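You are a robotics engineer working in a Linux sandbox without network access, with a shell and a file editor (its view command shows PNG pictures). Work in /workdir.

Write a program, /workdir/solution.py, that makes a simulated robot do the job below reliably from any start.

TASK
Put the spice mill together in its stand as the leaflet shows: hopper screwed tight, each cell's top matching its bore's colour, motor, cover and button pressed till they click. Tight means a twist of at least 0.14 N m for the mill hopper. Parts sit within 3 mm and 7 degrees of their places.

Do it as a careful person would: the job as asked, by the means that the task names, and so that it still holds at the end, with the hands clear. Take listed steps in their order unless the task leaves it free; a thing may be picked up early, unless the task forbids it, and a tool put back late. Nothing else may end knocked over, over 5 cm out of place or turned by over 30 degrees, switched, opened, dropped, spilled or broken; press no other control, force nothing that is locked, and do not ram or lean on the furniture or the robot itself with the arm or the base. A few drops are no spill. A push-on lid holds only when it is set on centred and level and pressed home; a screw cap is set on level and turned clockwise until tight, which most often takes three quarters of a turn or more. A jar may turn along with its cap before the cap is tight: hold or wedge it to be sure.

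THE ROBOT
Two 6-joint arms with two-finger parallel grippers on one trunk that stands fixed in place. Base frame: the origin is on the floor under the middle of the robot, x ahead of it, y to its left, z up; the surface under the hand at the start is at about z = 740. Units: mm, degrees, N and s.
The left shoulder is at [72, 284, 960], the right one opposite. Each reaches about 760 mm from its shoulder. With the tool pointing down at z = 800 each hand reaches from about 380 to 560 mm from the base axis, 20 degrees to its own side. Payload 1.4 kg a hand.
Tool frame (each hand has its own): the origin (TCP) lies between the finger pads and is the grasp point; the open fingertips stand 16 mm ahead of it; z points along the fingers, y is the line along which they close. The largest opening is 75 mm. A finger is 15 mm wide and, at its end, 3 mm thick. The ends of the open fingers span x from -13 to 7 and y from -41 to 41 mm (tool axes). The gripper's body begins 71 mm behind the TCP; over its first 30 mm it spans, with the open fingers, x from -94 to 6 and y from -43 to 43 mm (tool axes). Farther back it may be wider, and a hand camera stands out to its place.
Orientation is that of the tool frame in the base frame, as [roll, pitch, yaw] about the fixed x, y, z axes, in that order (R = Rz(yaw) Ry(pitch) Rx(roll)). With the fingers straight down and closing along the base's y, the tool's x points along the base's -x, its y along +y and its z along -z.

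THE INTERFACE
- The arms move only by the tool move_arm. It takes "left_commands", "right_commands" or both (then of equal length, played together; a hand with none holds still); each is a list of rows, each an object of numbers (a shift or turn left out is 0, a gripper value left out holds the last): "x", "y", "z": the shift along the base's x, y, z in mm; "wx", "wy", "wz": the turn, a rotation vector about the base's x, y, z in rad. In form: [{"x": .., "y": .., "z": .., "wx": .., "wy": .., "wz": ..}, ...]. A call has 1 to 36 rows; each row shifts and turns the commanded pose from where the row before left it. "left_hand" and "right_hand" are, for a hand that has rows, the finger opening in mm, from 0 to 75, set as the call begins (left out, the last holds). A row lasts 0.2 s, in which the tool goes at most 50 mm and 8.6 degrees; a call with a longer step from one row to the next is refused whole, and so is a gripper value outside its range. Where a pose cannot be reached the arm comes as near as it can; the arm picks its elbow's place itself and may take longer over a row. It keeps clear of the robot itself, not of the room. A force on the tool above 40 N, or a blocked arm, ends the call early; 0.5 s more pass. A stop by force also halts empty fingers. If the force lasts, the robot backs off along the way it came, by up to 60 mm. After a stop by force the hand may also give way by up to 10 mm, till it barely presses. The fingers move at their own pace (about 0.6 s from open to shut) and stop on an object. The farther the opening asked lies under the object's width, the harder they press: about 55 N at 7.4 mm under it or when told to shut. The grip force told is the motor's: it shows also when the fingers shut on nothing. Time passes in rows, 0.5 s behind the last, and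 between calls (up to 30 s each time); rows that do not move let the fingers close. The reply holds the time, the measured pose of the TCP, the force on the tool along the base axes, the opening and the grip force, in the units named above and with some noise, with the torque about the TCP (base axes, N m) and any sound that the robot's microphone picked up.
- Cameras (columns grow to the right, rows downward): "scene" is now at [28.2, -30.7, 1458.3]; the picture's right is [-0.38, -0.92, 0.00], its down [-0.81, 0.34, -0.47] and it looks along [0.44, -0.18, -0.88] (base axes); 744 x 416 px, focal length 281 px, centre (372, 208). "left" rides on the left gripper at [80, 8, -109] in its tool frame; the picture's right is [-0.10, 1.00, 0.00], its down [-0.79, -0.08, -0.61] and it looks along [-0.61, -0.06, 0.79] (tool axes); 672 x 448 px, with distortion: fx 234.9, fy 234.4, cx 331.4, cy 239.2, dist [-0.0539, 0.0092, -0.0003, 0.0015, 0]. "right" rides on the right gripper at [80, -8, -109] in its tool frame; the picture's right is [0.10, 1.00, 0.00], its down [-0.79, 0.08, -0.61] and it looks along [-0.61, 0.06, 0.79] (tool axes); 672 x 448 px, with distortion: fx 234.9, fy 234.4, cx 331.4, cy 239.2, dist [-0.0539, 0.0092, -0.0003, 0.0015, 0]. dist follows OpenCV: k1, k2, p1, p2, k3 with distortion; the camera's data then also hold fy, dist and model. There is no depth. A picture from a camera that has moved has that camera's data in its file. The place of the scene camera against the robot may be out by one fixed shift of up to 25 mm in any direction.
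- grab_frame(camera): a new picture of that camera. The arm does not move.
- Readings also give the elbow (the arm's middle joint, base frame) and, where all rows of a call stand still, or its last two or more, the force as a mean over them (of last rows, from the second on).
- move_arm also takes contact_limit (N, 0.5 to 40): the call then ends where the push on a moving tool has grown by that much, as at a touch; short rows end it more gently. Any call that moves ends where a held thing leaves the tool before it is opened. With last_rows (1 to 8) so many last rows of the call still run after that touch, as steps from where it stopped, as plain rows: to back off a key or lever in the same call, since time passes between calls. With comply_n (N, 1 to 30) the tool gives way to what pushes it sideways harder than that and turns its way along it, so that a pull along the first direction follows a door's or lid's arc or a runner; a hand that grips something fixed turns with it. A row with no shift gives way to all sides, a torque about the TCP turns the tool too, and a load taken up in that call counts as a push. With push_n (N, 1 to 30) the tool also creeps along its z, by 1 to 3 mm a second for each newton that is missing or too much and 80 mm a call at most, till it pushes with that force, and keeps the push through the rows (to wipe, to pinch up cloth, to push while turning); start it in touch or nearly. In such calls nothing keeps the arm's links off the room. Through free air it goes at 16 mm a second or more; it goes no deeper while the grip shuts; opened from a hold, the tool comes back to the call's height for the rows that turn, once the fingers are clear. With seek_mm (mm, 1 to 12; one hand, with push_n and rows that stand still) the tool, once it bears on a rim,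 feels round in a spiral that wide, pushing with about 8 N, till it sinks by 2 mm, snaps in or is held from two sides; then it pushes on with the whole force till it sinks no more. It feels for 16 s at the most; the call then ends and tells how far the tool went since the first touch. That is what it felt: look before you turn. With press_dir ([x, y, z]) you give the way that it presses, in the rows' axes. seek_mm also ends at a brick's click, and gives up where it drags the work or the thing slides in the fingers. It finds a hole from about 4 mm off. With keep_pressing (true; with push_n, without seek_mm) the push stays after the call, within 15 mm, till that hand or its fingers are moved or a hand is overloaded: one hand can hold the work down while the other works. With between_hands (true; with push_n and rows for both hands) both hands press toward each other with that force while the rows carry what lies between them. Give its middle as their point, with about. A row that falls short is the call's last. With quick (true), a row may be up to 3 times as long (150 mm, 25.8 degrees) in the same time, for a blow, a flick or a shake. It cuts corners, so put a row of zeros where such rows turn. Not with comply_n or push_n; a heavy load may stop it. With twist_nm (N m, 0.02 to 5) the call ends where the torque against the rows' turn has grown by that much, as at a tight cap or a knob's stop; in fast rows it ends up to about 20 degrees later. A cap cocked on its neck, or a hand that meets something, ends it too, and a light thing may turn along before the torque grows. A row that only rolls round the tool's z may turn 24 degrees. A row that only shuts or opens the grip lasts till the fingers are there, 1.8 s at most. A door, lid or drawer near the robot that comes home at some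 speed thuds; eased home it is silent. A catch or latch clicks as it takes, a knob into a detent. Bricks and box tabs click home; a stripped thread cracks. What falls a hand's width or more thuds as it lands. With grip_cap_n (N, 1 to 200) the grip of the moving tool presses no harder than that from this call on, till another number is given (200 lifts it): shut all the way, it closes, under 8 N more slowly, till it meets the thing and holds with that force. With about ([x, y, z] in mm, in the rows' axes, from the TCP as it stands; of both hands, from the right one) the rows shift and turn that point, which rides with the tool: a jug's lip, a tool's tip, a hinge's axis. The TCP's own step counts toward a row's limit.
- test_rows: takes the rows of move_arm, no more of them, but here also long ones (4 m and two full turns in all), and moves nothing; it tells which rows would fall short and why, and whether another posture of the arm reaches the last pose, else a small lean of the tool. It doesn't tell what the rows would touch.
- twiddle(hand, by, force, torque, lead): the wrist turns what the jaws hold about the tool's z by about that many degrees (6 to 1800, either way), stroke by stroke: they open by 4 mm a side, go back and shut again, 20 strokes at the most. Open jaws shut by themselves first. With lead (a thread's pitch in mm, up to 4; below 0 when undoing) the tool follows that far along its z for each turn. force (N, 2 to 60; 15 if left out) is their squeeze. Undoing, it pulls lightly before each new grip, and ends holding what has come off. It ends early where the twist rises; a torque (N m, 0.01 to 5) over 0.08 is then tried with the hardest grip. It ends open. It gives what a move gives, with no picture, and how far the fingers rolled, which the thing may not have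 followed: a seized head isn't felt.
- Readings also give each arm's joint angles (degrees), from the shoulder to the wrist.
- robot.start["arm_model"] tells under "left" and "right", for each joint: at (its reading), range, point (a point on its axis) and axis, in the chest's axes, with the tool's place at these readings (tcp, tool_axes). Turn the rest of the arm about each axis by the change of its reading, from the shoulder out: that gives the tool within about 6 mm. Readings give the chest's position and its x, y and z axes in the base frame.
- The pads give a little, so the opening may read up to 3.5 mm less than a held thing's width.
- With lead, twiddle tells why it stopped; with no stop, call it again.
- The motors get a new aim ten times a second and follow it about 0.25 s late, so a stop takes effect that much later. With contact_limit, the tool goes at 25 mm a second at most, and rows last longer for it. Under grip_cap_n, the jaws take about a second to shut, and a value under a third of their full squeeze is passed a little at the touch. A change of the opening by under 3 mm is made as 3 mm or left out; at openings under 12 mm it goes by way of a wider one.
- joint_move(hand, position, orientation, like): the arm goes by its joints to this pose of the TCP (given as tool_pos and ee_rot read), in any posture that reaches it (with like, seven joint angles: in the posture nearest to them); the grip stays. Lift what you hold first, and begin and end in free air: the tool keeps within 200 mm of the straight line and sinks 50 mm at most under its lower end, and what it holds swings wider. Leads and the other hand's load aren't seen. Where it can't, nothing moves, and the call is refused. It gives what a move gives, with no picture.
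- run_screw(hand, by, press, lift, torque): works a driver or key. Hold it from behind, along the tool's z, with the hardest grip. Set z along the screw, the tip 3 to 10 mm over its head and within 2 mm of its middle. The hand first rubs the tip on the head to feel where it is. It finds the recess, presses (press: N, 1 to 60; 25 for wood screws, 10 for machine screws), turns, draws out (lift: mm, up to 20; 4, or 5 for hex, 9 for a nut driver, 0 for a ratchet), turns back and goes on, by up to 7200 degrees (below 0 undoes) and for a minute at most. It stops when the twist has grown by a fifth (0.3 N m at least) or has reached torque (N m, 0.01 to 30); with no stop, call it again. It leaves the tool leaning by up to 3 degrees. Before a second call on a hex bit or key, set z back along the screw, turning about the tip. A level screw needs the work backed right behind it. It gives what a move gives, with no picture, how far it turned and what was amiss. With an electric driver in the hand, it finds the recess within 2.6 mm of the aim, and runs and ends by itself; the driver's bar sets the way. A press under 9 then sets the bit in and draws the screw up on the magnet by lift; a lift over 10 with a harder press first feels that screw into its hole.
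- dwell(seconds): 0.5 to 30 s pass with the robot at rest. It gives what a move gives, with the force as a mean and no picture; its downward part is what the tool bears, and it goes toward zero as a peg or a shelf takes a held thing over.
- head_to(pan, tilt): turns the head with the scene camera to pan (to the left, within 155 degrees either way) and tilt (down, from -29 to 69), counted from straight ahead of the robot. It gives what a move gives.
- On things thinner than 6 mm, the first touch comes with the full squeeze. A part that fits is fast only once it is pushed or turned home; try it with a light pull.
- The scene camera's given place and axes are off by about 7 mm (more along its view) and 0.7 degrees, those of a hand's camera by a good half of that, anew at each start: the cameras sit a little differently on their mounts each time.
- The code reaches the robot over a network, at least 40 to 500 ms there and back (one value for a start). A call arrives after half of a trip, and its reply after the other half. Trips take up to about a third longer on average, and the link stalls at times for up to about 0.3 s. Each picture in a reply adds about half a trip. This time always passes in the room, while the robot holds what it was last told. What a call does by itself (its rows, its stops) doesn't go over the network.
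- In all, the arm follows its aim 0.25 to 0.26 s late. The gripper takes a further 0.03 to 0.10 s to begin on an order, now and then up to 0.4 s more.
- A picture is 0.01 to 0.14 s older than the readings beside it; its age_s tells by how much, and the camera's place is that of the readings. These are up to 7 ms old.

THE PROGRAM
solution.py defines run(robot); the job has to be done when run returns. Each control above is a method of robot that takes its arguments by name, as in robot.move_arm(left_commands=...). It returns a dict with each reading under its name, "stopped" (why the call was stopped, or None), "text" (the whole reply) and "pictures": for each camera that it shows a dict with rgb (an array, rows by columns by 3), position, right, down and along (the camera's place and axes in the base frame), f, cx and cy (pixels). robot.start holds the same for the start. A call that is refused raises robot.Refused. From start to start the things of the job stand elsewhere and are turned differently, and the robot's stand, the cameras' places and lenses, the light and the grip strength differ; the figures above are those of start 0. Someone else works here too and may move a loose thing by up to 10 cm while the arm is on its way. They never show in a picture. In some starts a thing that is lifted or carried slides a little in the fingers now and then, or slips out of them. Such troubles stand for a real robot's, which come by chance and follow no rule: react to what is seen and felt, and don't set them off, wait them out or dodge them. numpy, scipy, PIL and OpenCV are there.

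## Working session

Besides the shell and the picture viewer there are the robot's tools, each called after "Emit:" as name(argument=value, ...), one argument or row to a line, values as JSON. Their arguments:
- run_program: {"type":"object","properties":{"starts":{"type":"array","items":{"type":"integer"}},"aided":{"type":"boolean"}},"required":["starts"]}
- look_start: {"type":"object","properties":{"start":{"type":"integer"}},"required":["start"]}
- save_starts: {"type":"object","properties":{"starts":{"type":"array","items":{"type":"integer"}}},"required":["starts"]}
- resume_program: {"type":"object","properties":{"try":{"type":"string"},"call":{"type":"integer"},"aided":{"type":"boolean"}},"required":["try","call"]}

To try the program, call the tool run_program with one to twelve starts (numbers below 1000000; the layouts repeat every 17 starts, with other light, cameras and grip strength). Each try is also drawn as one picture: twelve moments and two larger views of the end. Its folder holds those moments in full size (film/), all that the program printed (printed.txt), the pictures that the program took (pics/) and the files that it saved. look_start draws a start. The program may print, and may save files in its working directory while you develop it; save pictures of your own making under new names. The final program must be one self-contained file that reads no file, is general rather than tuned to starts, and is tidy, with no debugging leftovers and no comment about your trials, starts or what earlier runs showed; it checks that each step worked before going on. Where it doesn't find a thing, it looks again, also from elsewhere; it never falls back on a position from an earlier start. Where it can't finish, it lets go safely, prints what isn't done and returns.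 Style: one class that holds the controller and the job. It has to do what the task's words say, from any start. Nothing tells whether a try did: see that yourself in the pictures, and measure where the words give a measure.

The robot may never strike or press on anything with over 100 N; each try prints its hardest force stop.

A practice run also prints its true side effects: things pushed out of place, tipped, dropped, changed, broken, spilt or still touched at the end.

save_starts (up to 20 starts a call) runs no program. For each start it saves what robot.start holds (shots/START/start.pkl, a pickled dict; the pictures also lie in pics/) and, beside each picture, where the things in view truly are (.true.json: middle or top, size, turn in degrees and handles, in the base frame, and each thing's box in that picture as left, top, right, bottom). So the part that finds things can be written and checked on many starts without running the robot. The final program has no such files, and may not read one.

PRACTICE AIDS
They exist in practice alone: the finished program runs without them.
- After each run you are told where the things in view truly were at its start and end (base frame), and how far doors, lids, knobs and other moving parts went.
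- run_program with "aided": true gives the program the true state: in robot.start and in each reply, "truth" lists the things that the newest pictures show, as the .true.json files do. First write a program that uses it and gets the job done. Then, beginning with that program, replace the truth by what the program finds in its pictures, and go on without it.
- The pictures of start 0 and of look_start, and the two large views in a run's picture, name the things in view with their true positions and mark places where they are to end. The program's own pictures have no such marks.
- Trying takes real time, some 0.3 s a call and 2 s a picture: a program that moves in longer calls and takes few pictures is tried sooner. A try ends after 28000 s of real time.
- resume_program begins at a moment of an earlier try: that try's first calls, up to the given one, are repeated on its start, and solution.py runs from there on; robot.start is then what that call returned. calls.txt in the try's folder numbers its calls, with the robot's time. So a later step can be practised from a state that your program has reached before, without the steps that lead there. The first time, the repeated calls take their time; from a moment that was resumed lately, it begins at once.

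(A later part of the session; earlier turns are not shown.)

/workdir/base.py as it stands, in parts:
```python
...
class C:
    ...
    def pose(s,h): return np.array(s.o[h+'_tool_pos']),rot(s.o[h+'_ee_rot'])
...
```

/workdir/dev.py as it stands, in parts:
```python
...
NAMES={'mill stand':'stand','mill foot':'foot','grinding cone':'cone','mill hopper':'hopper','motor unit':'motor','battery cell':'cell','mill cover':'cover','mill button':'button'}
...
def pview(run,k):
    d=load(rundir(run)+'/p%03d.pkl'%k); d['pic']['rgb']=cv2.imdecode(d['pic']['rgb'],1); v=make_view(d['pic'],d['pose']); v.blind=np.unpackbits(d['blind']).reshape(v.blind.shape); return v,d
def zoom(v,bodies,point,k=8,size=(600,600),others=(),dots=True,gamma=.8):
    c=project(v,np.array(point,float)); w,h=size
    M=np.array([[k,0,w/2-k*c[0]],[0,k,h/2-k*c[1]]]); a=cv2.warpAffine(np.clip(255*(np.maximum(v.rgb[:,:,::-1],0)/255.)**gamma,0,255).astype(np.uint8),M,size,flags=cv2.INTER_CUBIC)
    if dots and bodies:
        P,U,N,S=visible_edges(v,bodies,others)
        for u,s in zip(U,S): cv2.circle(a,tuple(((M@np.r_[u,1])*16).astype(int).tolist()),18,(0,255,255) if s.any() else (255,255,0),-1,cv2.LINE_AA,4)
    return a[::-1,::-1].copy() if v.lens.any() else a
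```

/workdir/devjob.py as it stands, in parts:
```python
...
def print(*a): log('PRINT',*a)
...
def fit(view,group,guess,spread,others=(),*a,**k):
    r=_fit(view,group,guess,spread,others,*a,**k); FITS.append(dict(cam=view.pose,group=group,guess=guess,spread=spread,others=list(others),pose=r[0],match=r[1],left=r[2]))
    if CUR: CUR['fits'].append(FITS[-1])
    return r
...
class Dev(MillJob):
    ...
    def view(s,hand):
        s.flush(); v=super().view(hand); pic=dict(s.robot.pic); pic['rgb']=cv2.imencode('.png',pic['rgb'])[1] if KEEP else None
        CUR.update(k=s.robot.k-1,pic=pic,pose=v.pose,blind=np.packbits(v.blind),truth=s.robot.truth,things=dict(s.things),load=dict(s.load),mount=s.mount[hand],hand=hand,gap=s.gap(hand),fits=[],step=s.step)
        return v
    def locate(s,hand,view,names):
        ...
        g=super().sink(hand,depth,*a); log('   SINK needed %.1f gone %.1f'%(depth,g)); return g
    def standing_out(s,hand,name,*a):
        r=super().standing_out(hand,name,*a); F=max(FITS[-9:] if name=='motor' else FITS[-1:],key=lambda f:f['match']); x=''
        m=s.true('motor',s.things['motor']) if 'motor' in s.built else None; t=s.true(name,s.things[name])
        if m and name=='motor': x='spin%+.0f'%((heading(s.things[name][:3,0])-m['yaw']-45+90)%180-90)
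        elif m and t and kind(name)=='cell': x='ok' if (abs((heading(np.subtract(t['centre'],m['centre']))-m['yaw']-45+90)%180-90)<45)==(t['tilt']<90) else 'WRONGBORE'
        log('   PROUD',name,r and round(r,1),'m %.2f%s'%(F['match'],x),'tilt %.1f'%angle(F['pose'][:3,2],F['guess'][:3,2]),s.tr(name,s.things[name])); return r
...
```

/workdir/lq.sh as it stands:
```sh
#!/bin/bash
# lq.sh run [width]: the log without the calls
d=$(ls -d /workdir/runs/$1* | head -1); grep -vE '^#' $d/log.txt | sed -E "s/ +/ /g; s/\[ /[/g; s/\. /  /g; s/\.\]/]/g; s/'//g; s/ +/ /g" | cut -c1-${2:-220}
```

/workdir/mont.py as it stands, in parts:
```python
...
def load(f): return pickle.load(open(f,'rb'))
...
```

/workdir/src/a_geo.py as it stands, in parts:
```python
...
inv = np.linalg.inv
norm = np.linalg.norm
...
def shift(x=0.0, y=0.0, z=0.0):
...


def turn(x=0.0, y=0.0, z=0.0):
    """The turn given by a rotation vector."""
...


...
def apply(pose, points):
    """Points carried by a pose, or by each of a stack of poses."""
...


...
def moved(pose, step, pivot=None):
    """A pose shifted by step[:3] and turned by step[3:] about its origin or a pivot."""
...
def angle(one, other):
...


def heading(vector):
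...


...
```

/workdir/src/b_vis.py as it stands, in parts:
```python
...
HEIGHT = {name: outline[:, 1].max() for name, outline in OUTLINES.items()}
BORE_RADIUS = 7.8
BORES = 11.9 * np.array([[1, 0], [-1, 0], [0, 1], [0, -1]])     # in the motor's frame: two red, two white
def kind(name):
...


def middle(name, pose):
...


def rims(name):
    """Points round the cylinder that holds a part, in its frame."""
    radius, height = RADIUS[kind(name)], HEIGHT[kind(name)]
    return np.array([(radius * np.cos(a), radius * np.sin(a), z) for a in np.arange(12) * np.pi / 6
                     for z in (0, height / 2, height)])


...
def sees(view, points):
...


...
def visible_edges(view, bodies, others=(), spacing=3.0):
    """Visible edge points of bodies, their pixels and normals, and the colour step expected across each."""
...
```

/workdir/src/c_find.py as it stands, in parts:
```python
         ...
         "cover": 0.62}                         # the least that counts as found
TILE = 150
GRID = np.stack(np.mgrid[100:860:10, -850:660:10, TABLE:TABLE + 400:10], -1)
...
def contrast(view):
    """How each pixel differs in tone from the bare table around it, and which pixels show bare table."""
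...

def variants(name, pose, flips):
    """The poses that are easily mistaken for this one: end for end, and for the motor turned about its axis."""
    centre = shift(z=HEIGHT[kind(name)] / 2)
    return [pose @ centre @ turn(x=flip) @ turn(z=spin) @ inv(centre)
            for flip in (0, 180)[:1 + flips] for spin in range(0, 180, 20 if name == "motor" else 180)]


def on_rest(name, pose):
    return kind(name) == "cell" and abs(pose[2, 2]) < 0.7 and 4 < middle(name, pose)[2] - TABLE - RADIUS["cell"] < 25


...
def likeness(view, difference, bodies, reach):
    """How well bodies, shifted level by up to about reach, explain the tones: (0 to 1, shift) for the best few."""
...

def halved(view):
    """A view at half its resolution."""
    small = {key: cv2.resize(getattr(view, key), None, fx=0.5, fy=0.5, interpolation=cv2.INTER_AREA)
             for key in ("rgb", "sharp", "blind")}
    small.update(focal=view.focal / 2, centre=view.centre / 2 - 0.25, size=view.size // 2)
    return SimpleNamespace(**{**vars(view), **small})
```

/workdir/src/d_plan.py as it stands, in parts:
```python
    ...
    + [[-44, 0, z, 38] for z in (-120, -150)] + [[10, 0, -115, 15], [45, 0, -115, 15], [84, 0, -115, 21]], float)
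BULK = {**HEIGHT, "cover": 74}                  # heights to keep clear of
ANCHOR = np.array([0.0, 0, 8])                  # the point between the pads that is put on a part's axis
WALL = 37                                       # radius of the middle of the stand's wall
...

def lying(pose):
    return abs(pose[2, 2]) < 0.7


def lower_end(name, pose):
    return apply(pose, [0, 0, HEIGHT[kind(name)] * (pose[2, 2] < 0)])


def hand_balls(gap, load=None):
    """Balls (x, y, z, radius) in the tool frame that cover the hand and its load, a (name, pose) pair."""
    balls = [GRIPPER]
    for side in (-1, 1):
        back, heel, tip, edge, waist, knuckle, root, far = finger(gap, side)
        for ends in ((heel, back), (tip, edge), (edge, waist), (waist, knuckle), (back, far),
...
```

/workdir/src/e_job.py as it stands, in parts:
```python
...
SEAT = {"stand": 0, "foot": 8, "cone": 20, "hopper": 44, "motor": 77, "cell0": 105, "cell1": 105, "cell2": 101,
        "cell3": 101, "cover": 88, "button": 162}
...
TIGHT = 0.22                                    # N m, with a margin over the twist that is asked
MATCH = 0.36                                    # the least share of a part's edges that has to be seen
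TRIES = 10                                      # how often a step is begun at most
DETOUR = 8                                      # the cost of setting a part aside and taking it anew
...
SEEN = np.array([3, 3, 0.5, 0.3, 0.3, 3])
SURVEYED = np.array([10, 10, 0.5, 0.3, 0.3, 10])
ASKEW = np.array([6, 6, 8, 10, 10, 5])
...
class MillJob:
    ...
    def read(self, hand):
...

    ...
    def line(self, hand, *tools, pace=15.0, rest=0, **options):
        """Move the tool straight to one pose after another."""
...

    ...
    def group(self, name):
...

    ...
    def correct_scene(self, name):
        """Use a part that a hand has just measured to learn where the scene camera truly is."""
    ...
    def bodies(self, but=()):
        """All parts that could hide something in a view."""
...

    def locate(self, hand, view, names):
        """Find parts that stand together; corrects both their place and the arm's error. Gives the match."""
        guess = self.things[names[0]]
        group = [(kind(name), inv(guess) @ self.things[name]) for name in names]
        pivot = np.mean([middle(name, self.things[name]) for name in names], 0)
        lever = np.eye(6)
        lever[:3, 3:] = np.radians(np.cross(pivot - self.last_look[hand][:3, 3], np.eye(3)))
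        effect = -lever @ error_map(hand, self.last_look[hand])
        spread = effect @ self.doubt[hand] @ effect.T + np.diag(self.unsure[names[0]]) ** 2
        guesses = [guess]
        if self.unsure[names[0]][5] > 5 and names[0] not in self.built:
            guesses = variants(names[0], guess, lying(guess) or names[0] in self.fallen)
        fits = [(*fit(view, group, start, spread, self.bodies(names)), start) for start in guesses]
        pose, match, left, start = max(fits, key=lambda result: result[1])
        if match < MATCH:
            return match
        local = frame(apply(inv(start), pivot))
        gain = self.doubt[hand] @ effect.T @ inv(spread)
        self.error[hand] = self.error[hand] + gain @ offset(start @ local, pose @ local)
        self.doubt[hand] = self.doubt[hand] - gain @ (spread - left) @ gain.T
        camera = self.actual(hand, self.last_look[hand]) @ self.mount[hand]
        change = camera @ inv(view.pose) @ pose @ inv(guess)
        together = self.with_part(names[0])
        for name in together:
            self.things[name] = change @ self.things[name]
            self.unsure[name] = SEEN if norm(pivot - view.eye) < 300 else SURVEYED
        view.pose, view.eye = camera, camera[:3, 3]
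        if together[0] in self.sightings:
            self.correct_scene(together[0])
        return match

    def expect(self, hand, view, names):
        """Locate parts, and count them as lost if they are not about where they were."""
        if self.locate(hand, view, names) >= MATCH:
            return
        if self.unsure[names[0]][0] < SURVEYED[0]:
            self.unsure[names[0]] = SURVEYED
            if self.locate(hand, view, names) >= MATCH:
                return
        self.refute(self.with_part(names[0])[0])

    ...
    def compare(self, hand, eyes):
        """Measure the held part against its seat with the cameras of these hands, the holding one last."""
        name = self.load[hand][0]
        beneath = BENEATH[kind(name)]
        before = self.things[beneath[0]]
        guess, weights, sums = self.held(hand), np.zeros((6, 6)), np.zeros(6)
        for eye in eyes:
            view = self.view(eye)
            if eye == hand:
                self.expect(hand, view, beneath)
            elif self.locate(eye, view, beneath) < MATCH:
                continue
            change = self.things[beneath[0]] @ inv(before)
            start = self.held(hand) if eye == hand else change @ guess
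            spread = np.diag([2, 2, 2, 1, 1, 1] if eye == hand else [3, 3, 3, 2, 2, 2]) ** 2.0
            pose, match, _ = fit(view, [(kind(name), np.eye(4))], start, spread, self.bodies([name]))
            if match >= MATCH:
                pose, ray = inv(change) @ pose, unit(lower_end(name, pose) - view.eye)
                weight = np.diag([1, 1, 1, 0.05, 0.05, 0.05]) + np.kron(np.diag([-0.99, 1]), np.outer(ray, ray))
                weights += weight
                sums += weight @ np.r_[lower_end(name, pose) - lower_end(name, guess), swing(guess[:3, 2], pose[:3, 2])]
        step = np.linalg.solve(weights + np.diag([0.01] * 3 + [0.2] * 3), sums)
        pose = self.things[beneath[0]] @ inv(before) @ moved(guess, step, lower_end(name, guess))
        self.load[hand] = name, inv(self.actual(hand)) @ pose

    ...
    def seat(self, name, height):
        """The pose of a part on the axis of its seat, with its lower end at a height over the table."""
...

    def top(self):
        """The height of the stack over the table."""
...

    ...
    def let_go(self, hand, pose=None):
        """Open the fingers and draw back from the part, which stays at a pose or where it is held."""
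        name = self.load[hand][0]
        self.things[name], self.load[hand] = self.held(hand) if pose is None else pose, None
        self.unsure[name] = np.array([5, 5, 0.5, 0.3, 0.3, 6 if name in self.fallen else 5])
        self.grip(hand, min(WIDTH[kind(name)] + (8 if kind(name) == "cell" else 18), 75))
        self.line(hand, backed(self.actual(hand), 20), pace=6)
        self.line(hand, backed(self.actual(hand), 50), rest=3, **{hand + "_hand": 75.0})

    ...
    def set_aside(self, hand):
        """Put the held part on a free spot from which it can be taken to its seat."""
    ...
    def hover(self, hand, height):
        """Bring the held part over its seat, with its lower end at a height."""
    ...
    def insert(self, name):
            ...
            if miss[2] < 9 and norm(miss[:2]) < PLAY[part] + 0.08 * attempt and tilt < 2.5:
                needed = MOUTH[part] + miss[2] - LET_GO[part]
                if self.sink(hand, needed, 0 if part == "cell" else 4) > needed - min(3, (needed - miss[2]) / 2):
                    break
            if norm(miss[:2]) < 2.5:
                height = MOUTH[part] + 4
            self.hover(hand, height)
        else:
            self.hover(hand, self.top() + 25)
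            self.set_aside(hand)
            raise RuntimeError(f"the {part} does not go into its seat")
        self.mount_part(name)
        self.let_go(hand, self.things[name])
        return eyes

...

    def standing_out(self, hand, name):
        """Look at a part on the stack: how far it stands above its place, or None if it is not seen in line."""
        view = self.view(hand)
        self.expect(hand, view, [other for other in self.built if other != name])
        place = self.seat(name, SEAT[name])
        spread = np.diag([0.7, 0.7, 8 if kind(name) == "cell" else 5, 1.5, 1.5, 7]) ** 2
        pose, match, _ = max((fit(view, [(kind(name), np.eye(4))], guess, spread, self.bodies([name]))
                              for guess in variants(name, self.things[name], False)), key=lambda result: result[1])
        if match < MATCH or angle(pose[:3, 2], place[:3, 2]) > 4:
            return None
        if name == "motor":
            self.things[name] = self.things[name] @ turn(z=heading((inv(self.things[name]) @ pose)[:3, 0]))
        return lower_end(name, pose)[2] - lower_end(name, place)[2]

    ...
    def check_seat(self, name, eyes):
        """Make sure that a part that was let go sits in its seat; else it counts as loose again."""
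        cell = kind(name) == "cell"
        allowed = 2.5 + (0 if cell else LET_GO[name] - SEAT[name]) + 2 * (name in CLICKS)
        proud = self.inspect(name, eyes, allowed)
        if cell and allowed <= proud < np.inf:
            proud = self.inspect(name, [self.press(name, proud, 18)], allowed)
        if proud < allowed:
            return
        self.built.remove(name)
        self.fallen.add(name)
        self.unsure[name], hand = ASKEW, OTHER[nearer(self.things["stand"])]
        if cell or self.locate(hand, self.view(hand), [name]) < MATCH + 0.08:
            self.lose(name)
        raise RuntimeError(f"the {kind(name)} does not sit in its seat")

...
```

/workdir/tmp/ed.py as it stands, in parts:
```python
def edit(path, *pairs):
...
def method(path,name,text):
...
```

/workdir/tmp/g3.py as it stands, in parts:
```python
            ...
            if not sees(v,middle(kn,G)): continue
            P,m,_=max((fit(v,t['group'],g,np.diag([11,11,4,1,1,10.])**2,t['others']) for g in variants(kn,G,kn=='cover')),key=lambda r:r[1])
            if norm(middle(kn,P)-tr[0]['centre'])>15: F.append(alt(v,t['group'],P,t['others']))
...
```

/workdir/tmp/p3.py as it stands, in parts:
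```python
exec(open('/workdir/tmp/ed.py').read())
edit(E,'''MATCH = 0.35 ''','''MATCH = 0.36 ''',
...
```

```bash
cd /workdir && for s in 1 5 6 8 9 10; do echo "== $s"; ./lq.sh 039_start$s 200 | sed -n '/STEP cover/,/STEP button/p' | grep -E "load cover|COMPARE|SINK|PROUD|PRINT" | sed -E 's/truth.*est-truth/e/; s/load change \[[^]]*\]//' | cut -c1-150; done
```

```text
== 1
 load cover m 0.71 (0.71 0.71) change [0.8 -0.2 3 -0 -0 0.1] axis [5.5 57 0.3] e [-1.7 -4.5 -0.9]
 load cover m 0.73 (0.73 0.72) change [0 0 0.2 -0 0 0 ] axis [0.3 -1.2 57.3] e [-0 -9.3 -1.8]
 COMPARE cover miss [-1.8 0.1 26.9] tilt [-0 0.2 0 ]  m [64 65 72 74] relerr [-0.5 -0.2 -0.1] true tilt 1
 COMPARE cover miss [0.3 0.1 2.7] tilt [-0.4 0 0 ]  m [68 70 57 74] relerr [-0.6 -0.2 -1.3] true tilt 0
 SINK needed 48.7 gone 38.8
 COMPARE cover miss [0.3 0.9 3.8] tilt [0.5 0.2 0 ]  m [63 58 58 72] relerr [-0.5 -1 -2.2] true tilt 1
 SINK needed 49.8 gone 52.4
 PROUD cover 1.3 m 0.67 tilt 0.8 e [1.1 -8.7 -1.3]
== 5
 load cover m 0.70 (0.70 0.70) change [0.8 0.1 0.7 0 -0.2 -0.1] axis [1.8 -57.3 0.6] e [4.6 -3.4 0.5]
 load cover m 0.60 (0.60 0.59) change [-0 -0 0 -0 0.1 0.1] axis [1.3 1.4 57.3] e [3.2 -0.9 -1.4]
 COMPARE cover miss [-0.4 -1.7 27.5] tilt [-0.5 0.2 0 ]  m [69 65 65 67] relerr [0.8 -0.2 -0.5] true tilt 0
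 COMPARE cover miss [0 0.8 3 ] tilt [0.6 -0.1 -0 ]  m [74 55 58 59] relerr [0.1 -0.4 -1 ] true tilt 1
 SINK needed 49.0 gone 39.3
 COMPARE cover miss [0.4 -0.6 3.8] tilt [-0.1 -0.1 0 ]  m [71 54 62 62] relerr [-0.5 0.5 -2.2] true tilt 0
 SINK needed 49.8 gone 52.6
 PROUD cover 1.7 m 0.74 tilt 0.6 e [5.3 -1 -1 ]
== 6
 load cover m 0.78 (0.78 0.78) change [0.6 0.7 -0.8 -0.5 -0.1 0.8] axis [-31.6 -47.8 -0.3] e [0.7 -7.8 2.1]
 load cover m 0.75 (0.75 0.76) change [-0 -0.1 0 -0.1 0.1 0.2] axis [-0.5 -1.4 57.3] e [-0.5 -4.3 -1.3]
 COMPARE cover miss [-1.1 2.4 30 ] tilt [-0.4 -0.3 -0 ]  m [71 83 71 74] relerr [-0.2 -0.8 -0 ] true tilt 0
 COMPARE cover miss [0.8 0 24.4] tilt [-0.7 -0.2 0 ]  m [70 80 70 70] relerr [-0.1 -0 -0.6] true tilt 0
 COMPARE cover miss [1.3 0.5 1.9] tilt [-0.3 -0.4 -0 ]  m [68 78 71 70] relerr [-0.8 -0.9 -1.1] true tilt 1
 COMPARE cover miss [-0.5 0.1 3.4] tilt [0.4 0.3 0 ]  m [64 73 69 72] relerr [-1.2 -0.8 -2.6] true tilt 1
 SINK needed 49.4 gone 51.7
 PROUD cover 1.8 m 0.83 tilt 0.6 e [-0.7 -1.3 -0.7]
== 8
 load cover m 0.75 (0.75 0.75) change [1.3 -0.1 0.4 0 -0.1 -0.1] axis [15.1 -55.3 0.2] e [2.7 -4.9 1 ]
 load cover m 0.65 (0.65 0.65) change [-0 -0 0 0 -0.1 -0.1] axis [0.5 0.6 57.3] e [4 -3.2 -0.8]
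 COMPARE cover miss [-1.8 -3.6 24.3] tilt [-0.3 0.1 0 ]  m [60 56 72 75] relerr [0.6 -0.1 -0.7] true tilt 0
 COMPARE cover miss [1.2 0.3 26.2] tilt [0.7 -0.2 -0 ]  m [61 60 71 76] relerr [0.3 0.1 -0.8] true tilt 0
 COMPARE cover miss [0.3 0.2 2.4] tilt [0.1 -0.1 0 ]  m [64 61 62 74] relerr [0.7 0.6 -1.6] true tilt 0
 SINK needed 48.4 gone 48.6
 PROUD cover 1.9 m 0.71 tilt 1.2 e [2.5 -6 -0.8]
== 9
 load cover m 0.60 (0.60 0.60) change [0.9 0.5 -1 -0 0.4 0.4] axis [54.3 18.3 -0.3] e [2.4 -3.4 2.2]
 load cover m 0.85 (0.85 0.85) change [0.7 0.4 -0.5 -0.1 -0.4 0.1] axis [23.9 52.1 0.4] e [1.9 -3.5 1.4]
 load cover m 0.75 (0.75 0.79) change [-0.6 0.1 0.9 -0.2 -0.8 0.4] axis [0.1 -0.1 57.3] e [5.2 -4.7 -1.5]
 COMPARE cover miss [-2.3 1.5 27.1] tilt [-1.2 -0.9 -0 ]  m [70 61 71 77] relerr [-0.2 0.5 -0.9] true tilt 2
 COMPARE cover miss [0.2 -0 25.8] tilt [-0.3 -0.2 -0 ]  m [69 55 73 73] relerr [-0.1 0.2 -0.2] true tilt 1
 COMPARE cover miss [0.2 -1.1 2.8] tilt [-0.2 -0.1 -0 ]  m [72 62 70 70] relerr [-0.2 -0.1 -1.2] true tilt 0
 COMPARE cover miss [1.2 -0.9 4.2] tilt [-0.2 -0.4 -0 ]  m [70 59 66 72] relerr [-0.4 -1.9 -2.8] true tilt 0
 COMPARE cover miss [0.5 0.4 4.2] tilt [0.5 0.2 0 ]  m [72 55 68 74] relerr [-0.8 -1.7 -3.8] true tilt 0
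 SINK needed 50.2 gone 53.7
 PROUD cover 1.7 m 0.71 tilt 1.2 e [4 -2.3 -0.6]
== 10
 load cover m 0.62 (0.62 0.63) change [0.5 -0.2 -0.5 -0.2 0.3 -0.5] axis [26.9 50.6 -0.8] e [1.7 0.8 1.2]
 load cover m 0.74 (0.74 0.74) change [-0.1 -0.1 -0.3 -0.1 -0 0.2] axis [48.6 -30.3 0.2] e [-2 0.4 0.4]
 load cover m 0.64 (0.64 0.64) change [0 -0.1 -0.1 0.1 0.2 -0.1] axis [0.8 1.3 57.3] e [5 1 -0.5]
 COMPARE cover miss [-1.3 -1.3 26.6] tilt [-0.1 -0.3 0 ]  m [63 63 68 54] relerr [-0.6 0.4 -0.4] true tilt 0
 COMPARE cover miss [0.8 -1.5 1.6] tilt [-0.5 -0.5 0 ]  m [66 67 64 60] relerr [-0.7 -0.7 -1.4] true tilt 0
 COMPARE cover miss [-0.1 -0.1 1.8] tilt [-0.1 -0.1 0 ]  m [61 65 65 56] relerr [-0.3 -0.4 -2.2] true tilt 0
 SINK needed 47.8 gone 50.6
 PROUD cover 1.9 m 0.71 tilt 1.0 e [4 -1.3 -0.5]
```

```bash
cd /workdir && cat > tmp/g4.py <<'EOF'
exec(open('dev.py').read())
v,x=pview('039_start0',90); out=[]
for t in x['fits']:
    v.pose=t['cam']; v.eye=v.pose[:3,3]
    print(t['match'],middle('cell',t['guess']),t['guess'][:3,2],middle('cell',t['pose']),np.sqrt(np.diag(t['spread'])),[n for n,_ in t['others']])
    out.append(zoom(v,[('cell',t['pose'])],middle('cell',t['guess']),4,(380,420),others=t['others']))
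    out.append(zoom(v,[('cell',t['guess'])],middle('cell',t['guess']),4,(380,420),others=t['others']))
cv2.imwrite('tmp/a.png',np.hstack(out))
EOF
python tmp/g4.py
```

```text
0.5263228942067918 [ 251.07 -321.88  755.  ] [ 1.   -0.01 -0.  ] [ 241.3  -324.78  755.54] [10.41 10.41  2.3   0.73  0.59 10.05] ['button', 'cover', 'cell', 'stand', 'foot', 'cone', 'hopper', 'motor', 'cell', 'cell']
0.5830054255330659 [ 251.07 -321.88  755.  ] [-1.    0.01  0.  ] [ 236.29 -323.47  752.49] [10.41 10.41  2.3   0.73  0.59 10.05] ['button', 'cover', 'cell', 'stand', 'foot', 'cone', 'hopper', 'motor', 'cell', 'cell']
```

View /workdir/tmp/a.png

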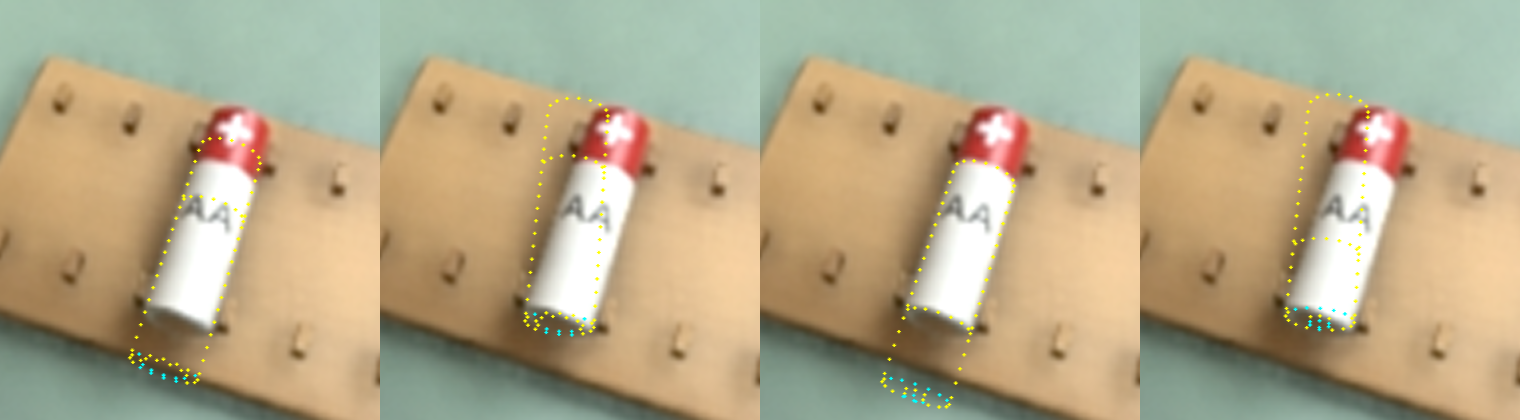

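```bash
cd /workdir && cp -r src old/src_v4 && python - <<'EOF'
exec(open('/workdir/tmp/ed.py').read())
method(C,'variants','''def variants(name, pose, flips):
    """The poses that are easily mistaken for this one: end for end, in another heading, the motor in another spin."""
    centre = shift(z=HEIGHT[kind(name)] / 2)
    poses = [pose @ centre @ turn(x=flip) @ turn(z=spin) @ inv(centre)
             for flip in (0, 180)[:1 + flips] for spin in range(0, 180, 20 if name == "motor" else 180)]
    return [moved(pose, np.r_[0, 0, 0, 0, 0, yaw], middle(name, pose))
            for pose in poses for yaw in ((0, -12, 12) if lying(pose) and name != "motor" else (0,))]
''')
edit(C,'''def halved(view):''','''def fit_alone(view, part, guesses, spread, others):
    """The best fit of a loose part from several guesses, judged by edges and tones: as fit gives it, and its guess."""
    small, fits = halved(view), []
    difference = contrast(small)[0]
    for guess in guesses:
        pose, match, left = fit(view, [(part, np.eye(4))], guess, spread, others)
        alike = likeness(small, difference, [(part, pose)], 1) if match > MATCH / 2 else []
        fits.append((pose, max([match] + [(match + score) / 2 for score, _ in alike]), left, guess))
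    return max(fits, key=lambda result: result[1])


def halved(view):''',
'''TILE = 150''','''MATCH = 0.36                                    # the least share of a part's edges that has to be seen from close by
TILE = 150''',
'''def on_rest(name, pose):
    return kind(name) == "cell" and abs(pose[2, 2]) < 0.7 and''','''def on_rest(name, pose):
    return kind(name) == "cell" and lying(pose) and''')
edit(E,'''MATCH = 0.36                                    # the least share of a part's edges that has to be seen
''','')
edit(D,'''def lying(pose):
    return abs(pose[2, 2]) < 0.7


def lower_end(name, pose):
    return apply(pose, [0, 0, HEIGHT[kind(name)] * (pose[2, 2] < 0)])


''','')
edit(B,'''def rims(name):''','''def lower_end(name, pose):
    return apply(pose, [0, 0, HEIGHT[kind(name)] * (pose[2, 2] < 0)])


def lying(pose):
    return abs(pose[2, 2]) < 0.7


def rims(name):''')
EOF
cat > tmp/g5.py <<'EOF'
exec(open('dev.py').read())
rng=np.random.default_rng(1)
for kn in sys.argv[1:]:
  R=[];F=[]; t0=time.time()
  for d in sorted(glob.glob('runs/039*')):
    got=0
    for f in sorted(glob.glob(d+'/p*.pkl')):
        x=load(f)
        if not x['step'].startswith(kn) or any(x['load'].values()) or got>=(8 if kn=='cell' else 2): continue
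        Fs=[t for t in x['fits'] if len(t['group'])==1 and t['group'][0][0]==kn and t['pose'][2,3]<775]
        tr=[t for t in x['truth'] or [] if NAMES.get(t['name'])==kn]
        if not Fs or not tr: continue
        t=max(Fs,key=lambda t:t['match']); P0=t['pose']
        if min(norm(middle(kn,P0)-u['centre']) for u in tr)>9 or norm(middle(kn,P0)-t['cam'][:3,3])>260: continue
        v,_=pview(d[5:],x['k']); v.pose=t['cam']; v.eye=v.pose[:3,3]; got+=1; S=np.diag([10.4,10.4,2.5,.8,.8,10.])**2
        for k in range(2):
            G=moved(P0,rng.normal(0,[7,7,1,0,0,10]),middle(kn,P0))
            P,m,_,_=fit_alone(v,kn,variants(kn,G,lying(G)),S,t['others']); R.append((m,norm((middle(kn,P)-middle(kn,P0))[:2]),angle(P[:3,2],P0[:3,2])))
            if R[-1][1]>4 or R[-1][2]>5: print('bad',d,x['k'],np.array(R[-1]),t['match'])
        b=rng.uniform(0,6.28); G=shift(*rng.uniform(45,100)*np.array([np.cos(b),np.sin(b)]))@P0
        if sees(v,middle(kn,G)):
            P,m,_,_=fit_alone(v,kn,variants(kn,G,lying(G)),S,t['others'])
            if min(norm(middle(kn,P)-u['centre']) for u in tr)>12: F.append(m)
  R=np.array(R); print(kn,len(R),'true',np.sort(R[:,0])[:5],'false',np.sort(F)[-5:],'%.1fs each'%((time.time()-t0)/len(R)/1.5),flush=True)
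EOF
python tmp/g5.py cell cone button & python tmp/g5.py cover hopper foot motor stand; wait
```

```text
bad runs/039_start5 133 [  0.62   8.24 179.68] 0.4872908965660753
bad runs/039_start5 134 [  0.61   8.28 179.79] 0.4541537650277723
cover 28 true [0.54 0.54 0.56 0.56 0.61] false [0.2  0.25 0.26 0.29 0.3 ] 1.1s each
hopper 32 true [0.58 0.58 0.59 0.59 0.62] false [0.14 0.15 0.15 0.19 0.25] 0.2s each
foot 30 true [0.58 0.58 0.59 0.59 0.62] false [0.12 0.14 0.17 0.22 0.31] 0.3s each
bad runs/039_start10 62 [ 0.91 34.22  0.31] 0.7992356562971591
bad runs/039_start7 52 [ 0.87 34.57  0.85] 0.7657351350589093
bad runs/039_start8 49 [ 0.87 34.23  0.41] 0.8378518228407319
bad runs/039_start8 61 [ 0.84 33.85  0.34] 0.7990677564038353
bad runs/039_start9 70 [  0.4   25.28 135.68] 0.7643213538096735
cell 128 true [0.4  0.73 0.73 0.75 0.76] false [0.36 0.4  0.41 0.41 0.45] 0.8s each
motor 28 true [0.75 0.75 0.79 0.79 0.8 ] false [0.2  0.21 0.22 0.27 0.31] 2.4s each
cone 32 true [0.59 0.59 0.6  0.6  0.63] false [0.14 0.16 0.18 0.24 0.26] 0.2s each
button 20 true [0.88 0.88 0.88 0.89 0.89] false [0.09 0.12 0.16 0.33 0.44] 0.2s each
stand 30 true [0.66 0.66 0.68 0.68 0.68] false [0.11 0.14 0.19 0.28 0.33] 0.2s each
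```

```bash
cd /workdir && cat > tmp/g4.py <<'EOF'
exec(open('dev.py').read())
v,x=pview('039_start5',133); out=[]; print([t for t in x['truth'] if t['name']=='mill cover'])
t=x['fits'][0]; v.pose=t['cam']; v.eye=v.pose[:3,3]; small=halved(v); Df=contrast(small)[0]
print([round(t['match'],2) for t in x['fits']])
for g in variants('cover',t['guess'],True):
    P,m,_=fit(v,t['group'],g,t['spread'],t['others']); L=likeness(small,Df,[('cover',P)],1); print(round(m,3),[round(float(s),3) for s,_ in L],P[:3,2],middle('cover',P))
    out.append(zoom(v,[('cover',P)],middle('cover',t['guess']),3,(380,420),others=t['others']))
cv2.imwrite('tmp/a.png',np.hstack(out[::3]))
EOF
python tmp/g4.py
```

```text
[{'name': 'mill cover', 'centre': [586.0, -189.0, 765.0], 'size': [51.0, 51.0, 82.0], 'yaw': 92.0, 'tilt': 90, 'foot_top_z': [740.0, 791.0]}]
[np.float64(0.49), np.float64(0.39)]
0.487 [0.851] [ 0.03 -1.    0.01] [ 587.73 -192.82  761.19]
0.248 [0.631] [-0.14 -0.99 -0.  ] [ 594.64 -193.66  762.29]
0.212 [0.639] [ 0.23 -0.97 -0.  ] [ 580.23 -192.74  764.78]
0.393 [0.84] [-0.03  1.   -0.  ] [ 587.45 -184.49  761.01]
0.203 [0.321] [0.09 1.   0.  ] [ 572.1  -185.74  763.88]
0.2 [0.35] [-0.17  0.99 -0.  ] [ 571.37 -186.37  764.81]
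```

View /workdir/tmp/a.png

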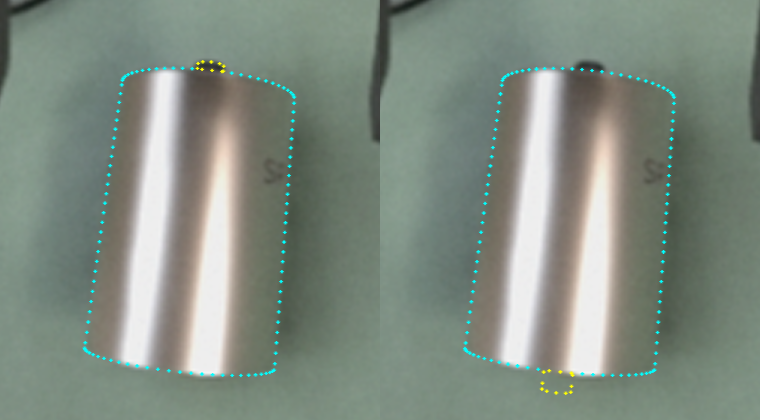

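```bash
cd /workdir && python - <<'EOF'
exec(open('/workdir/tmp/ed.py').read())
method(C,'variants','''def variants(name, pose):
    """The poses that are easily mistaken for this one: the motor in another spin, a lying part in another heading."""
    if name == "motor":
        return [pose @ turn(z=spin) for spin in range(0, 180, 20)]
    return [moved(pose, np.r_[0, 0, 0, 0, 0, yaw], middle(name, pose)) for yaw in (0, -9, 9, -18, 18)[:1 + 4 * lying(pose)]]


def end_for_end(name, pose):
    return pose @ shift(z=BULK[kind(name)]) @ turn(x=180)
''')
method(C,'fit_alone','''def fit_loose(view, part, guess, spread, others, flips):
    """Like fit, for a roughly known part, judged by its edges and its tones; also gives the guess that led there."""
    small = halved(view)
    difference = contrast(small)[0]

    def trial(start, origin, covariance):
        pose, match, left = fit(view, [(part, np.eye(4))], start, covariance, others)
        alike = likeness(small, difference, [(part, pose)], 1) if match > MATCH / 2 else []
        return pose, max([match] + [(match + score) / 2 for score, _ in alike]), left, origin

    def merit(result):
        return result[1] - norm(middle(part, result[0]) - middle(part, guess)) ** 2 / 20000

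    origins = [guess, end_for_end(part, guess)][:1 + flips]
    best = max((trial(start, start, spread) for origin in origins for start in variants(part, origin)), key=merit)
    if not flips:
        return best
    return max(best, trial(end_for_end(part, best[0]), end_for_end(part, best[3]), spread / 9), key=merit)
''')
edit(D,'''BULK = {**HEIGHT, "cover": 74}                  # heights to keep clear of
''','')
edit(B,'''BORE_RADIUS = 7.8''','''BULK = {**HEIGHT, "cover": 73.7}                # heights without the cover's thin stub
BORE_RADIUS = 7.8''')
edit(E,'''        guesses = [guess]
        if self.unsure[names[0]][5] > 5 and names[0] not in self.built:
            guesses = variants(names[0], guess, lying(guess) or names[0] in self.fallen)
        fits = [(*fit(view, group, start, spread, self.bodies(names)), start) for start in guesses]
        pose, match, left, start = max(fits, key=lambda result: result[1])
        if match < MATCH:
            return match
''','''        part, least, others = group[0][0], MATCH, self.bodies(names)
        if names[0] in self.built:
            pose, match, left, start = *fit(view, group, guess, spread, others), guess
        else:
            flips = part != "stand" and (lying(guess) or names[0] in self.fallen)
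            pose, match, left, start = fit_loose(view, part, guess, spread, others, flips)
            least += 0.15 if part in ("cell", "button") else 0.04
        if match < least:
            return False
''','''            self.correct_scene(together[0])
        return match
''','''            self.correct_scene(together[0])
        return True
''','corrects both their place and the arm\'s error. Gives the match.','corrects both their place and the arm\'s error. Tells whether it did.',
'''        if self.locate(hand, view, names) >= MATCH:
            return
        if self.unsure[names[0]][0] < SURVEYED[0]:
            self.unsure[names[0]] = SURVEYED
            if self.locate(hand, view, names) >= MATCH:
                return
''','''        if self.locate(hand, view, names):
            return
        if self.unsure[names[0]][0] < SURVEYED[0]:
            self.unsure[names[0]] = SURVEYED
            if self.locate(hand, view, names):
                return
''','elif self.locate(eye, view, beneath) < MATCH:','elif not self.locate(eye, view, beneath):',
'if cell or self.locate(hand, self.view(hand), [name]) < MATCH + 0.08:','if cell or not self.locate(hand, self.view(hand), [name]):',
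'variants(name, self.things[name], False)','variants(name, self.things[name])',
'''            self.hover(hand, self.top() + 25)
            self.set_aside(hand)''','''            self.hover(hand, self.top() + 25)
            self.fallen.add(name)
            self.set_aside(hand)''',
'''        self.unsure[name] = np.array([5, 5, 0.5, 0.3, 0.3, 6 if name in self.fallen else 5])
''','''        self.unsure[name] = PUT_DOWN
''','''SURVEYED = np''','''PUT_DOWN = np.array([5, 5, 0.5, 0.3, 0.3, 5])
SURVEYED = np''')
s=open('tmp/g5.py').read().replace("fit_alone(v,kn,variants(kn,G,lying(G)),S,t['others'])","fit_loose(v,kn,G,S,t['others'],lying(G))").replace("G=moved(P0,rng","G=moved(end_for_end(kn,P0) if lying(P0) and k else P0,rng")
open('tmp/g5.py','w').write(s)
EOF
python tmp/g5.py cell & python tmp/g5.py cover cover cover hopper; wait
```

```text
cover 28 true [0.54 0.54 0.56 0.56 0.63] false [0.24 0.25 0.26 0.3  0.31] 2.0s each
cover 28 true [0.54 0.54 0.56 0.56 0.63] false [0.22 0.24 0.25 0.25 0.33] 1.9s each
cover 28 true [0.53 0.54 0.56 0.56 0.63] false [0.18 0.19 0.22 0.22 0.24] 1.8s each
hopper 32 true [0.58 0.58 0.59 0.59 0.62] false [0.17 0.21 0.21 0.26 0.35] 0.2s each
bad runs/039_start10 62 [ 0.91 34.29  0.17] 0.7992356562971591
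bad runs/039_start8 61 [ 0.84 33.85  0.34] 0.7990677564038353
bad runs/039_start9 70 [  0.41  25.45 136.68] 0.7643213538096735
cell 128 true [0.41 0.73 0.73 0.75 0.76] false [0.4  0.41 0.45 0.47 0.47] 1.4s each
```

```bash
cd /workdir && cat > tmp/g6.py <<'EOF'
exec(open('dev.py').read())
def proud(v,kn,place,others):
    S=np.diag([.7,.7,2,1.5,1.5,7])**2; R=[]
    for h in (0,6,12,18)[:4 if kn=='cell' else 3]:
        P,m,_=fit(v,[(kn,np.eye(4))],shift(z=h)@place,S,others,tries=3); R.append((m-.002*h,(lower_end(kn,P)-lower_end(kn,place))[2],angle(P[:3,2],place[:3,2])))
    return np.array(R)
for d in sorted(glob.glob('runs/039*'))[int(sys.argv[1])::2]:
    out=[]
    for f in sorted(glob.glob(d+'/p*.pkl')):
        x=load(f)
        Fs=[t for t in x['fits'] if len(t['group'])==1 and abs(t['spread'][0,0]-.49)<1e-6 and t['spread'][5,5]==49]
        if not Fs: continue
        t=max(Fs,key=lambda t:t['match']); kn=t['group'][0][0]
        if kn not in ('cell','button','cover'): continue
        v,_=pview(d[5:],x['k']); v.pose=t['cam']; v.eye=v.pose[:3,3]
        old=(lower_end(kn,t['pose'])-lower_end(kn,t['guess']))[2]; R=proud(v,kn,t['guess'],t['others']); b=R[R[:,0].argmax()]
        # the same with the model 7 mm too low: must be seen as proud
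        R2=proud(v,kn,shift(z=-7)@t['guess'],t['others']); b2=R2[R2[:,0].argmax()]
        out.append('%s%d %.0f>%.0f(%.2f)/%.0f'%(x['step'][:2]+x['step'][-1],x['k'],old,b[1],b[0],b2[1]))
    print(d[-2:],' '.join(out),flush=True)
EOF
python tmp/g6.py 0 & python tmp/g6.py 1; wait
```

```text
t0 ce067 -0>-0(0.75)/6 ce188 -0>-0(0.77)/7
t1 ce069 -1>-1(0.58)/6 ce184 0>0(0.50)/7 ce299 2>2(0.62)/9 ce3116 -1>1(0.31)/6 cor128 0>0(0.67)/7 bun137 0>0(0.79)/7
10 ce075 -0>0(0.70)/7 ce190 0>0(0.63)/7 ce2103 0>0(0.68)/7 ce3118 -0>-0(0.48)/2 cor133 1>1(0.72)/8 bun144 -1>-1(0.72)/6
t5 ce086 0>0(0.67)/7 ce1105 -0>-0(0.68)/6 ce2118 0>0(0.51)/7 ce3131 -1>-1(0.57)/9 cor143 1>1(0.74)/8 bun154 1>1(0.82)/7
t6 ce065 -0>-0(0.73)/6 ce184 -0>0(0.81)/7 ce2103 6>6(0.59)/8 ce2104 -0>-0(0.78)/7 ce3119 1>1(0.56)/8 cor133 1>1(0.83)/8 bun144 -5>-5(0.73)/2
t7 ce063 0>0(0.70)/7 ce189 -0>-0(0.72)/7 ce2104 1>1(0.75)/8 ce3125 0>3(0.49)/10 ce3126 0>0(0.73)/7
t9 ce067 0>0(0.74)/7 ce182 0>0(0.83)/7 ce297 -16>14(0.51)/21 ce3121 1>1(0.61)/8 cor140 1>1(0.71)/8 bun157 1>0(0.76)/7
t8 ce059 0>1(0.61)/7 ce176 -0>-0(0.80)/7 ce291 1>1(0.64)/8 ce3112 10>10(0.56)/17 ce3113 0>0(0.64)/7 cor125 1>1(0.71)/8 bun136 -0>-0(0.83)/7
```

```bash
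cd /workdir && cat > tmp/g4.py <<'EOF'
exec(open('dev.py').read())
out=[]
for r,k in (('6',103),('9',97),('8',112),('1',116),('6',144)):
    v,x=pview('039_start'+r,k); t=x['fits'][-1]; v.pose=t['cam']; v.eye=v.pose[:3,3]; kn=t['group'][0][0]
    out.append(np.vstack([zoom(v,[(kn,P)],middle(kn,t['guess'])+[0,0,10],4.5,(290,330),others=t['others']) for P in (t['guess'],t['pose'])]))
cv2.imwrite('tmp/a.png',np.hstack(out))
EOF
python tmp/g4.py
```

```text
(no output)
```

View /workdir/tmp/a.png

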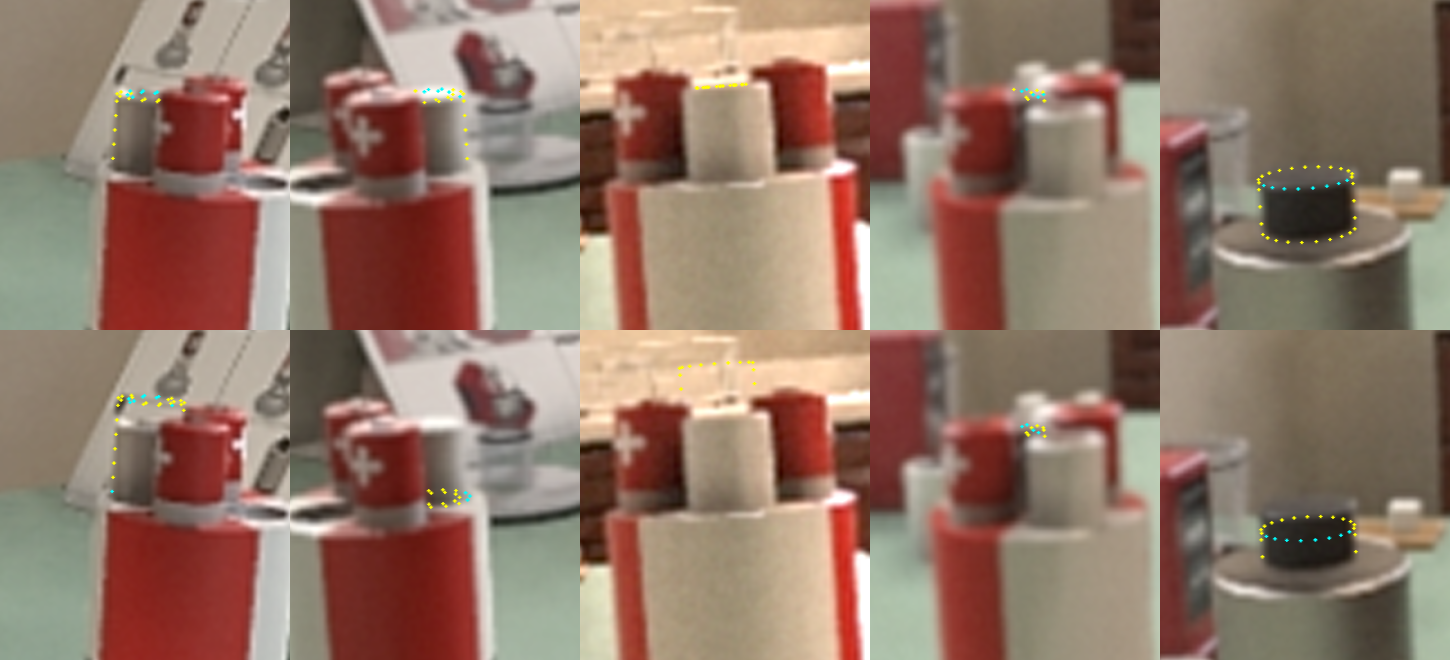

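```bash
cd /workdir && python - <<'EOF'
exec(open('/workdir/tmp/ed.py').read())
method(E,'standing_out','''    def standing_out(self, hand, name):
        """Look at a part on the stack: how far it stands above its place, or None if it is not seen in line."""
        view = self.view(hand)
        self.expect(hand, view, [other for other in self.built if other != name])
        found = fit_seated(view, kind(name), self.things[name], self.bodies([name]))
        if found is None:
            return None
        if name == "motor":
            self.things[name] = self.things[name] @ turn(z=heading((inv(self.things[name]) @ found)[:3, 0]))
        return (lower_end(name, found) - lower_end(name, self.seat(name, SEAT[name])))[2]
''')
edit(C,'''def halved(view):''','''def fit_seated(view, part, seat, others):
    """The pose of a part that is seen on its seat or raised above it, else None."""
    if len(visible_edges(view, [(part, seat)], others)[0]) < 25:
        return None
    best, most = None, MATCH + 0.14 * (part == "cell")
    for rise, doubt in ((0, 1.2), (5, 3), (13, 3))[:3 if part == "cell" else 2]:
        spread = np.diag([0.7, 0.7, doubt, 1.5, 1.5, 7]) ** 2
        for guess in variants(part, shift(z=rise) @ seat):
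            pose, match, _ = fit(view, [(part, np.eye(4))], guess, spread, others, 3)
            if match - 0.004 * rise > most and angle(pose[:3, 2], seat[:3, 2]) < 4 and pose[2, 3] > seat[2, 3] - 4:
                best, most = pose, match - 0.004 * rise
    return best


def halved(view):''')
EOF
cat > tmp/g6.py <<'EOF'
exec(open('dev.py').read())
def pr(v,kn,place,others):
    P=fit_seated(v,kn,place,others); return '-' if P is None else '%.0f'%(P[2,3]-place[2,3])
for d in sorted(glob.glob('runs/039*'))[int(sys.argv[1])::2]:
    out=[]
    for f in sorted(glob.glob(d+'/p*.pkl')):
        x=load(f)
        Fs=[t for t in x['fits'] if len(t['group'])==1 and abs(t['spread'][0,0]-.49)<1e-6 and t['spread'][5,5]==49]
        if not Fs: continue
        t=max(Fs,key=lambda t:t['match']); kn=t['group'][0][0]
        v,_=pview(d[5:],x['k']); v.pose=t['cam']; v.eye=v.pose[:3,3]; G=Fs[0]['guess']
        s='%s%d %s/%s'%(x['step'][:2]+x['step'][-1],x['k'],pr(v,kn,G,t['others']),pr(v,kn,shift(z=-7)@G,t['others']))
        if x['step'] in ('cell0','cell1','cell2'):
            M=[p for n,p in t['others'] if n=='motor'][0]; i=int(x['step'][-1])+1; N=M@shift(*BORES[i],SEAT['cell%d'%i]-77)
            if i>1: N=N@shift(z=50)@turn(x=180)
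            s+='/e'+pr(v,kn,N,t['others']+[(kn,G)])
        out.append(s)
    print(d[-2:],' '.join(out),flush=True)
EOF
python tmp/g6.py 0 & python tmp/g6.py 1; wait
```

```text
t0 fot17 0/7 coe27 1/8 hor39 -0/7 hor41 1/8 mor53 1/8 ce067 -0/7/e- ce188 -0/7/e-
t1 fot17 0/7 coe25 0/7 hor35 -0/7 hor37 0/7 mor51 1/8 ce069 -1/6/e- ce184 0/-/e- ce299 2/9/e- ce3116 -/- cor128 0/7 bun137 0/7
10 fot24 0/7 coe34 1/8 hor46 -0/7 hor48 -0/7 mor58 0/7 ce075 -0/7/e- ce190 0/7/e-2 ce2103 0/7/e- ce3118 -/- cor133 1/8 bun144 -1/6
t5 fot17 -0/6 coe25 0/7 hor35 -0/7 hor37 0/7 mor47 1/8 ce086 0/7/e- ce1105 -0/7/e- ce2118 -/-/e- ce3131 -/- cor143 1/8 bun154 1/8
t6 fot19 -0/7 coe29 0/7 hor39 -1/6 hor41 1/8 mor49 1/8 ce065 -0/7/e- ce184 -0/-/e- ce2103 -/-/e- ce2104 -0/7/e- ce3119 0/7 cor133 1/8 bun144 0/1
t7 fot15 0/7 coe23 0/7 hor37 -0/7 hor39 -0/7 mor49 1/8 ce063 0/7/e- ce189 0/7/e- ce2104 1/8/e- ce3125 -/- ce3126 0/-
t8 fot15 0/7 coe23 0/7 hor35 -0/7 hor37 1/8 mor45 0/7 ce059 0/7/e- ce176 -0/7/e- ce291 1/8/e- ce3112 -/- ce3113 0/7 cor125 1/8 bun136 -0/7
t9 fot19 -0/7 coe27 1/8 hor39 -0/7 hor41 -0/7 mor51 1/8 ce067 0/7/e- ce182 0/7/e3 ce297 -/-/e- ce3121 1/8 cor140 1/8 bun157 0/7
```

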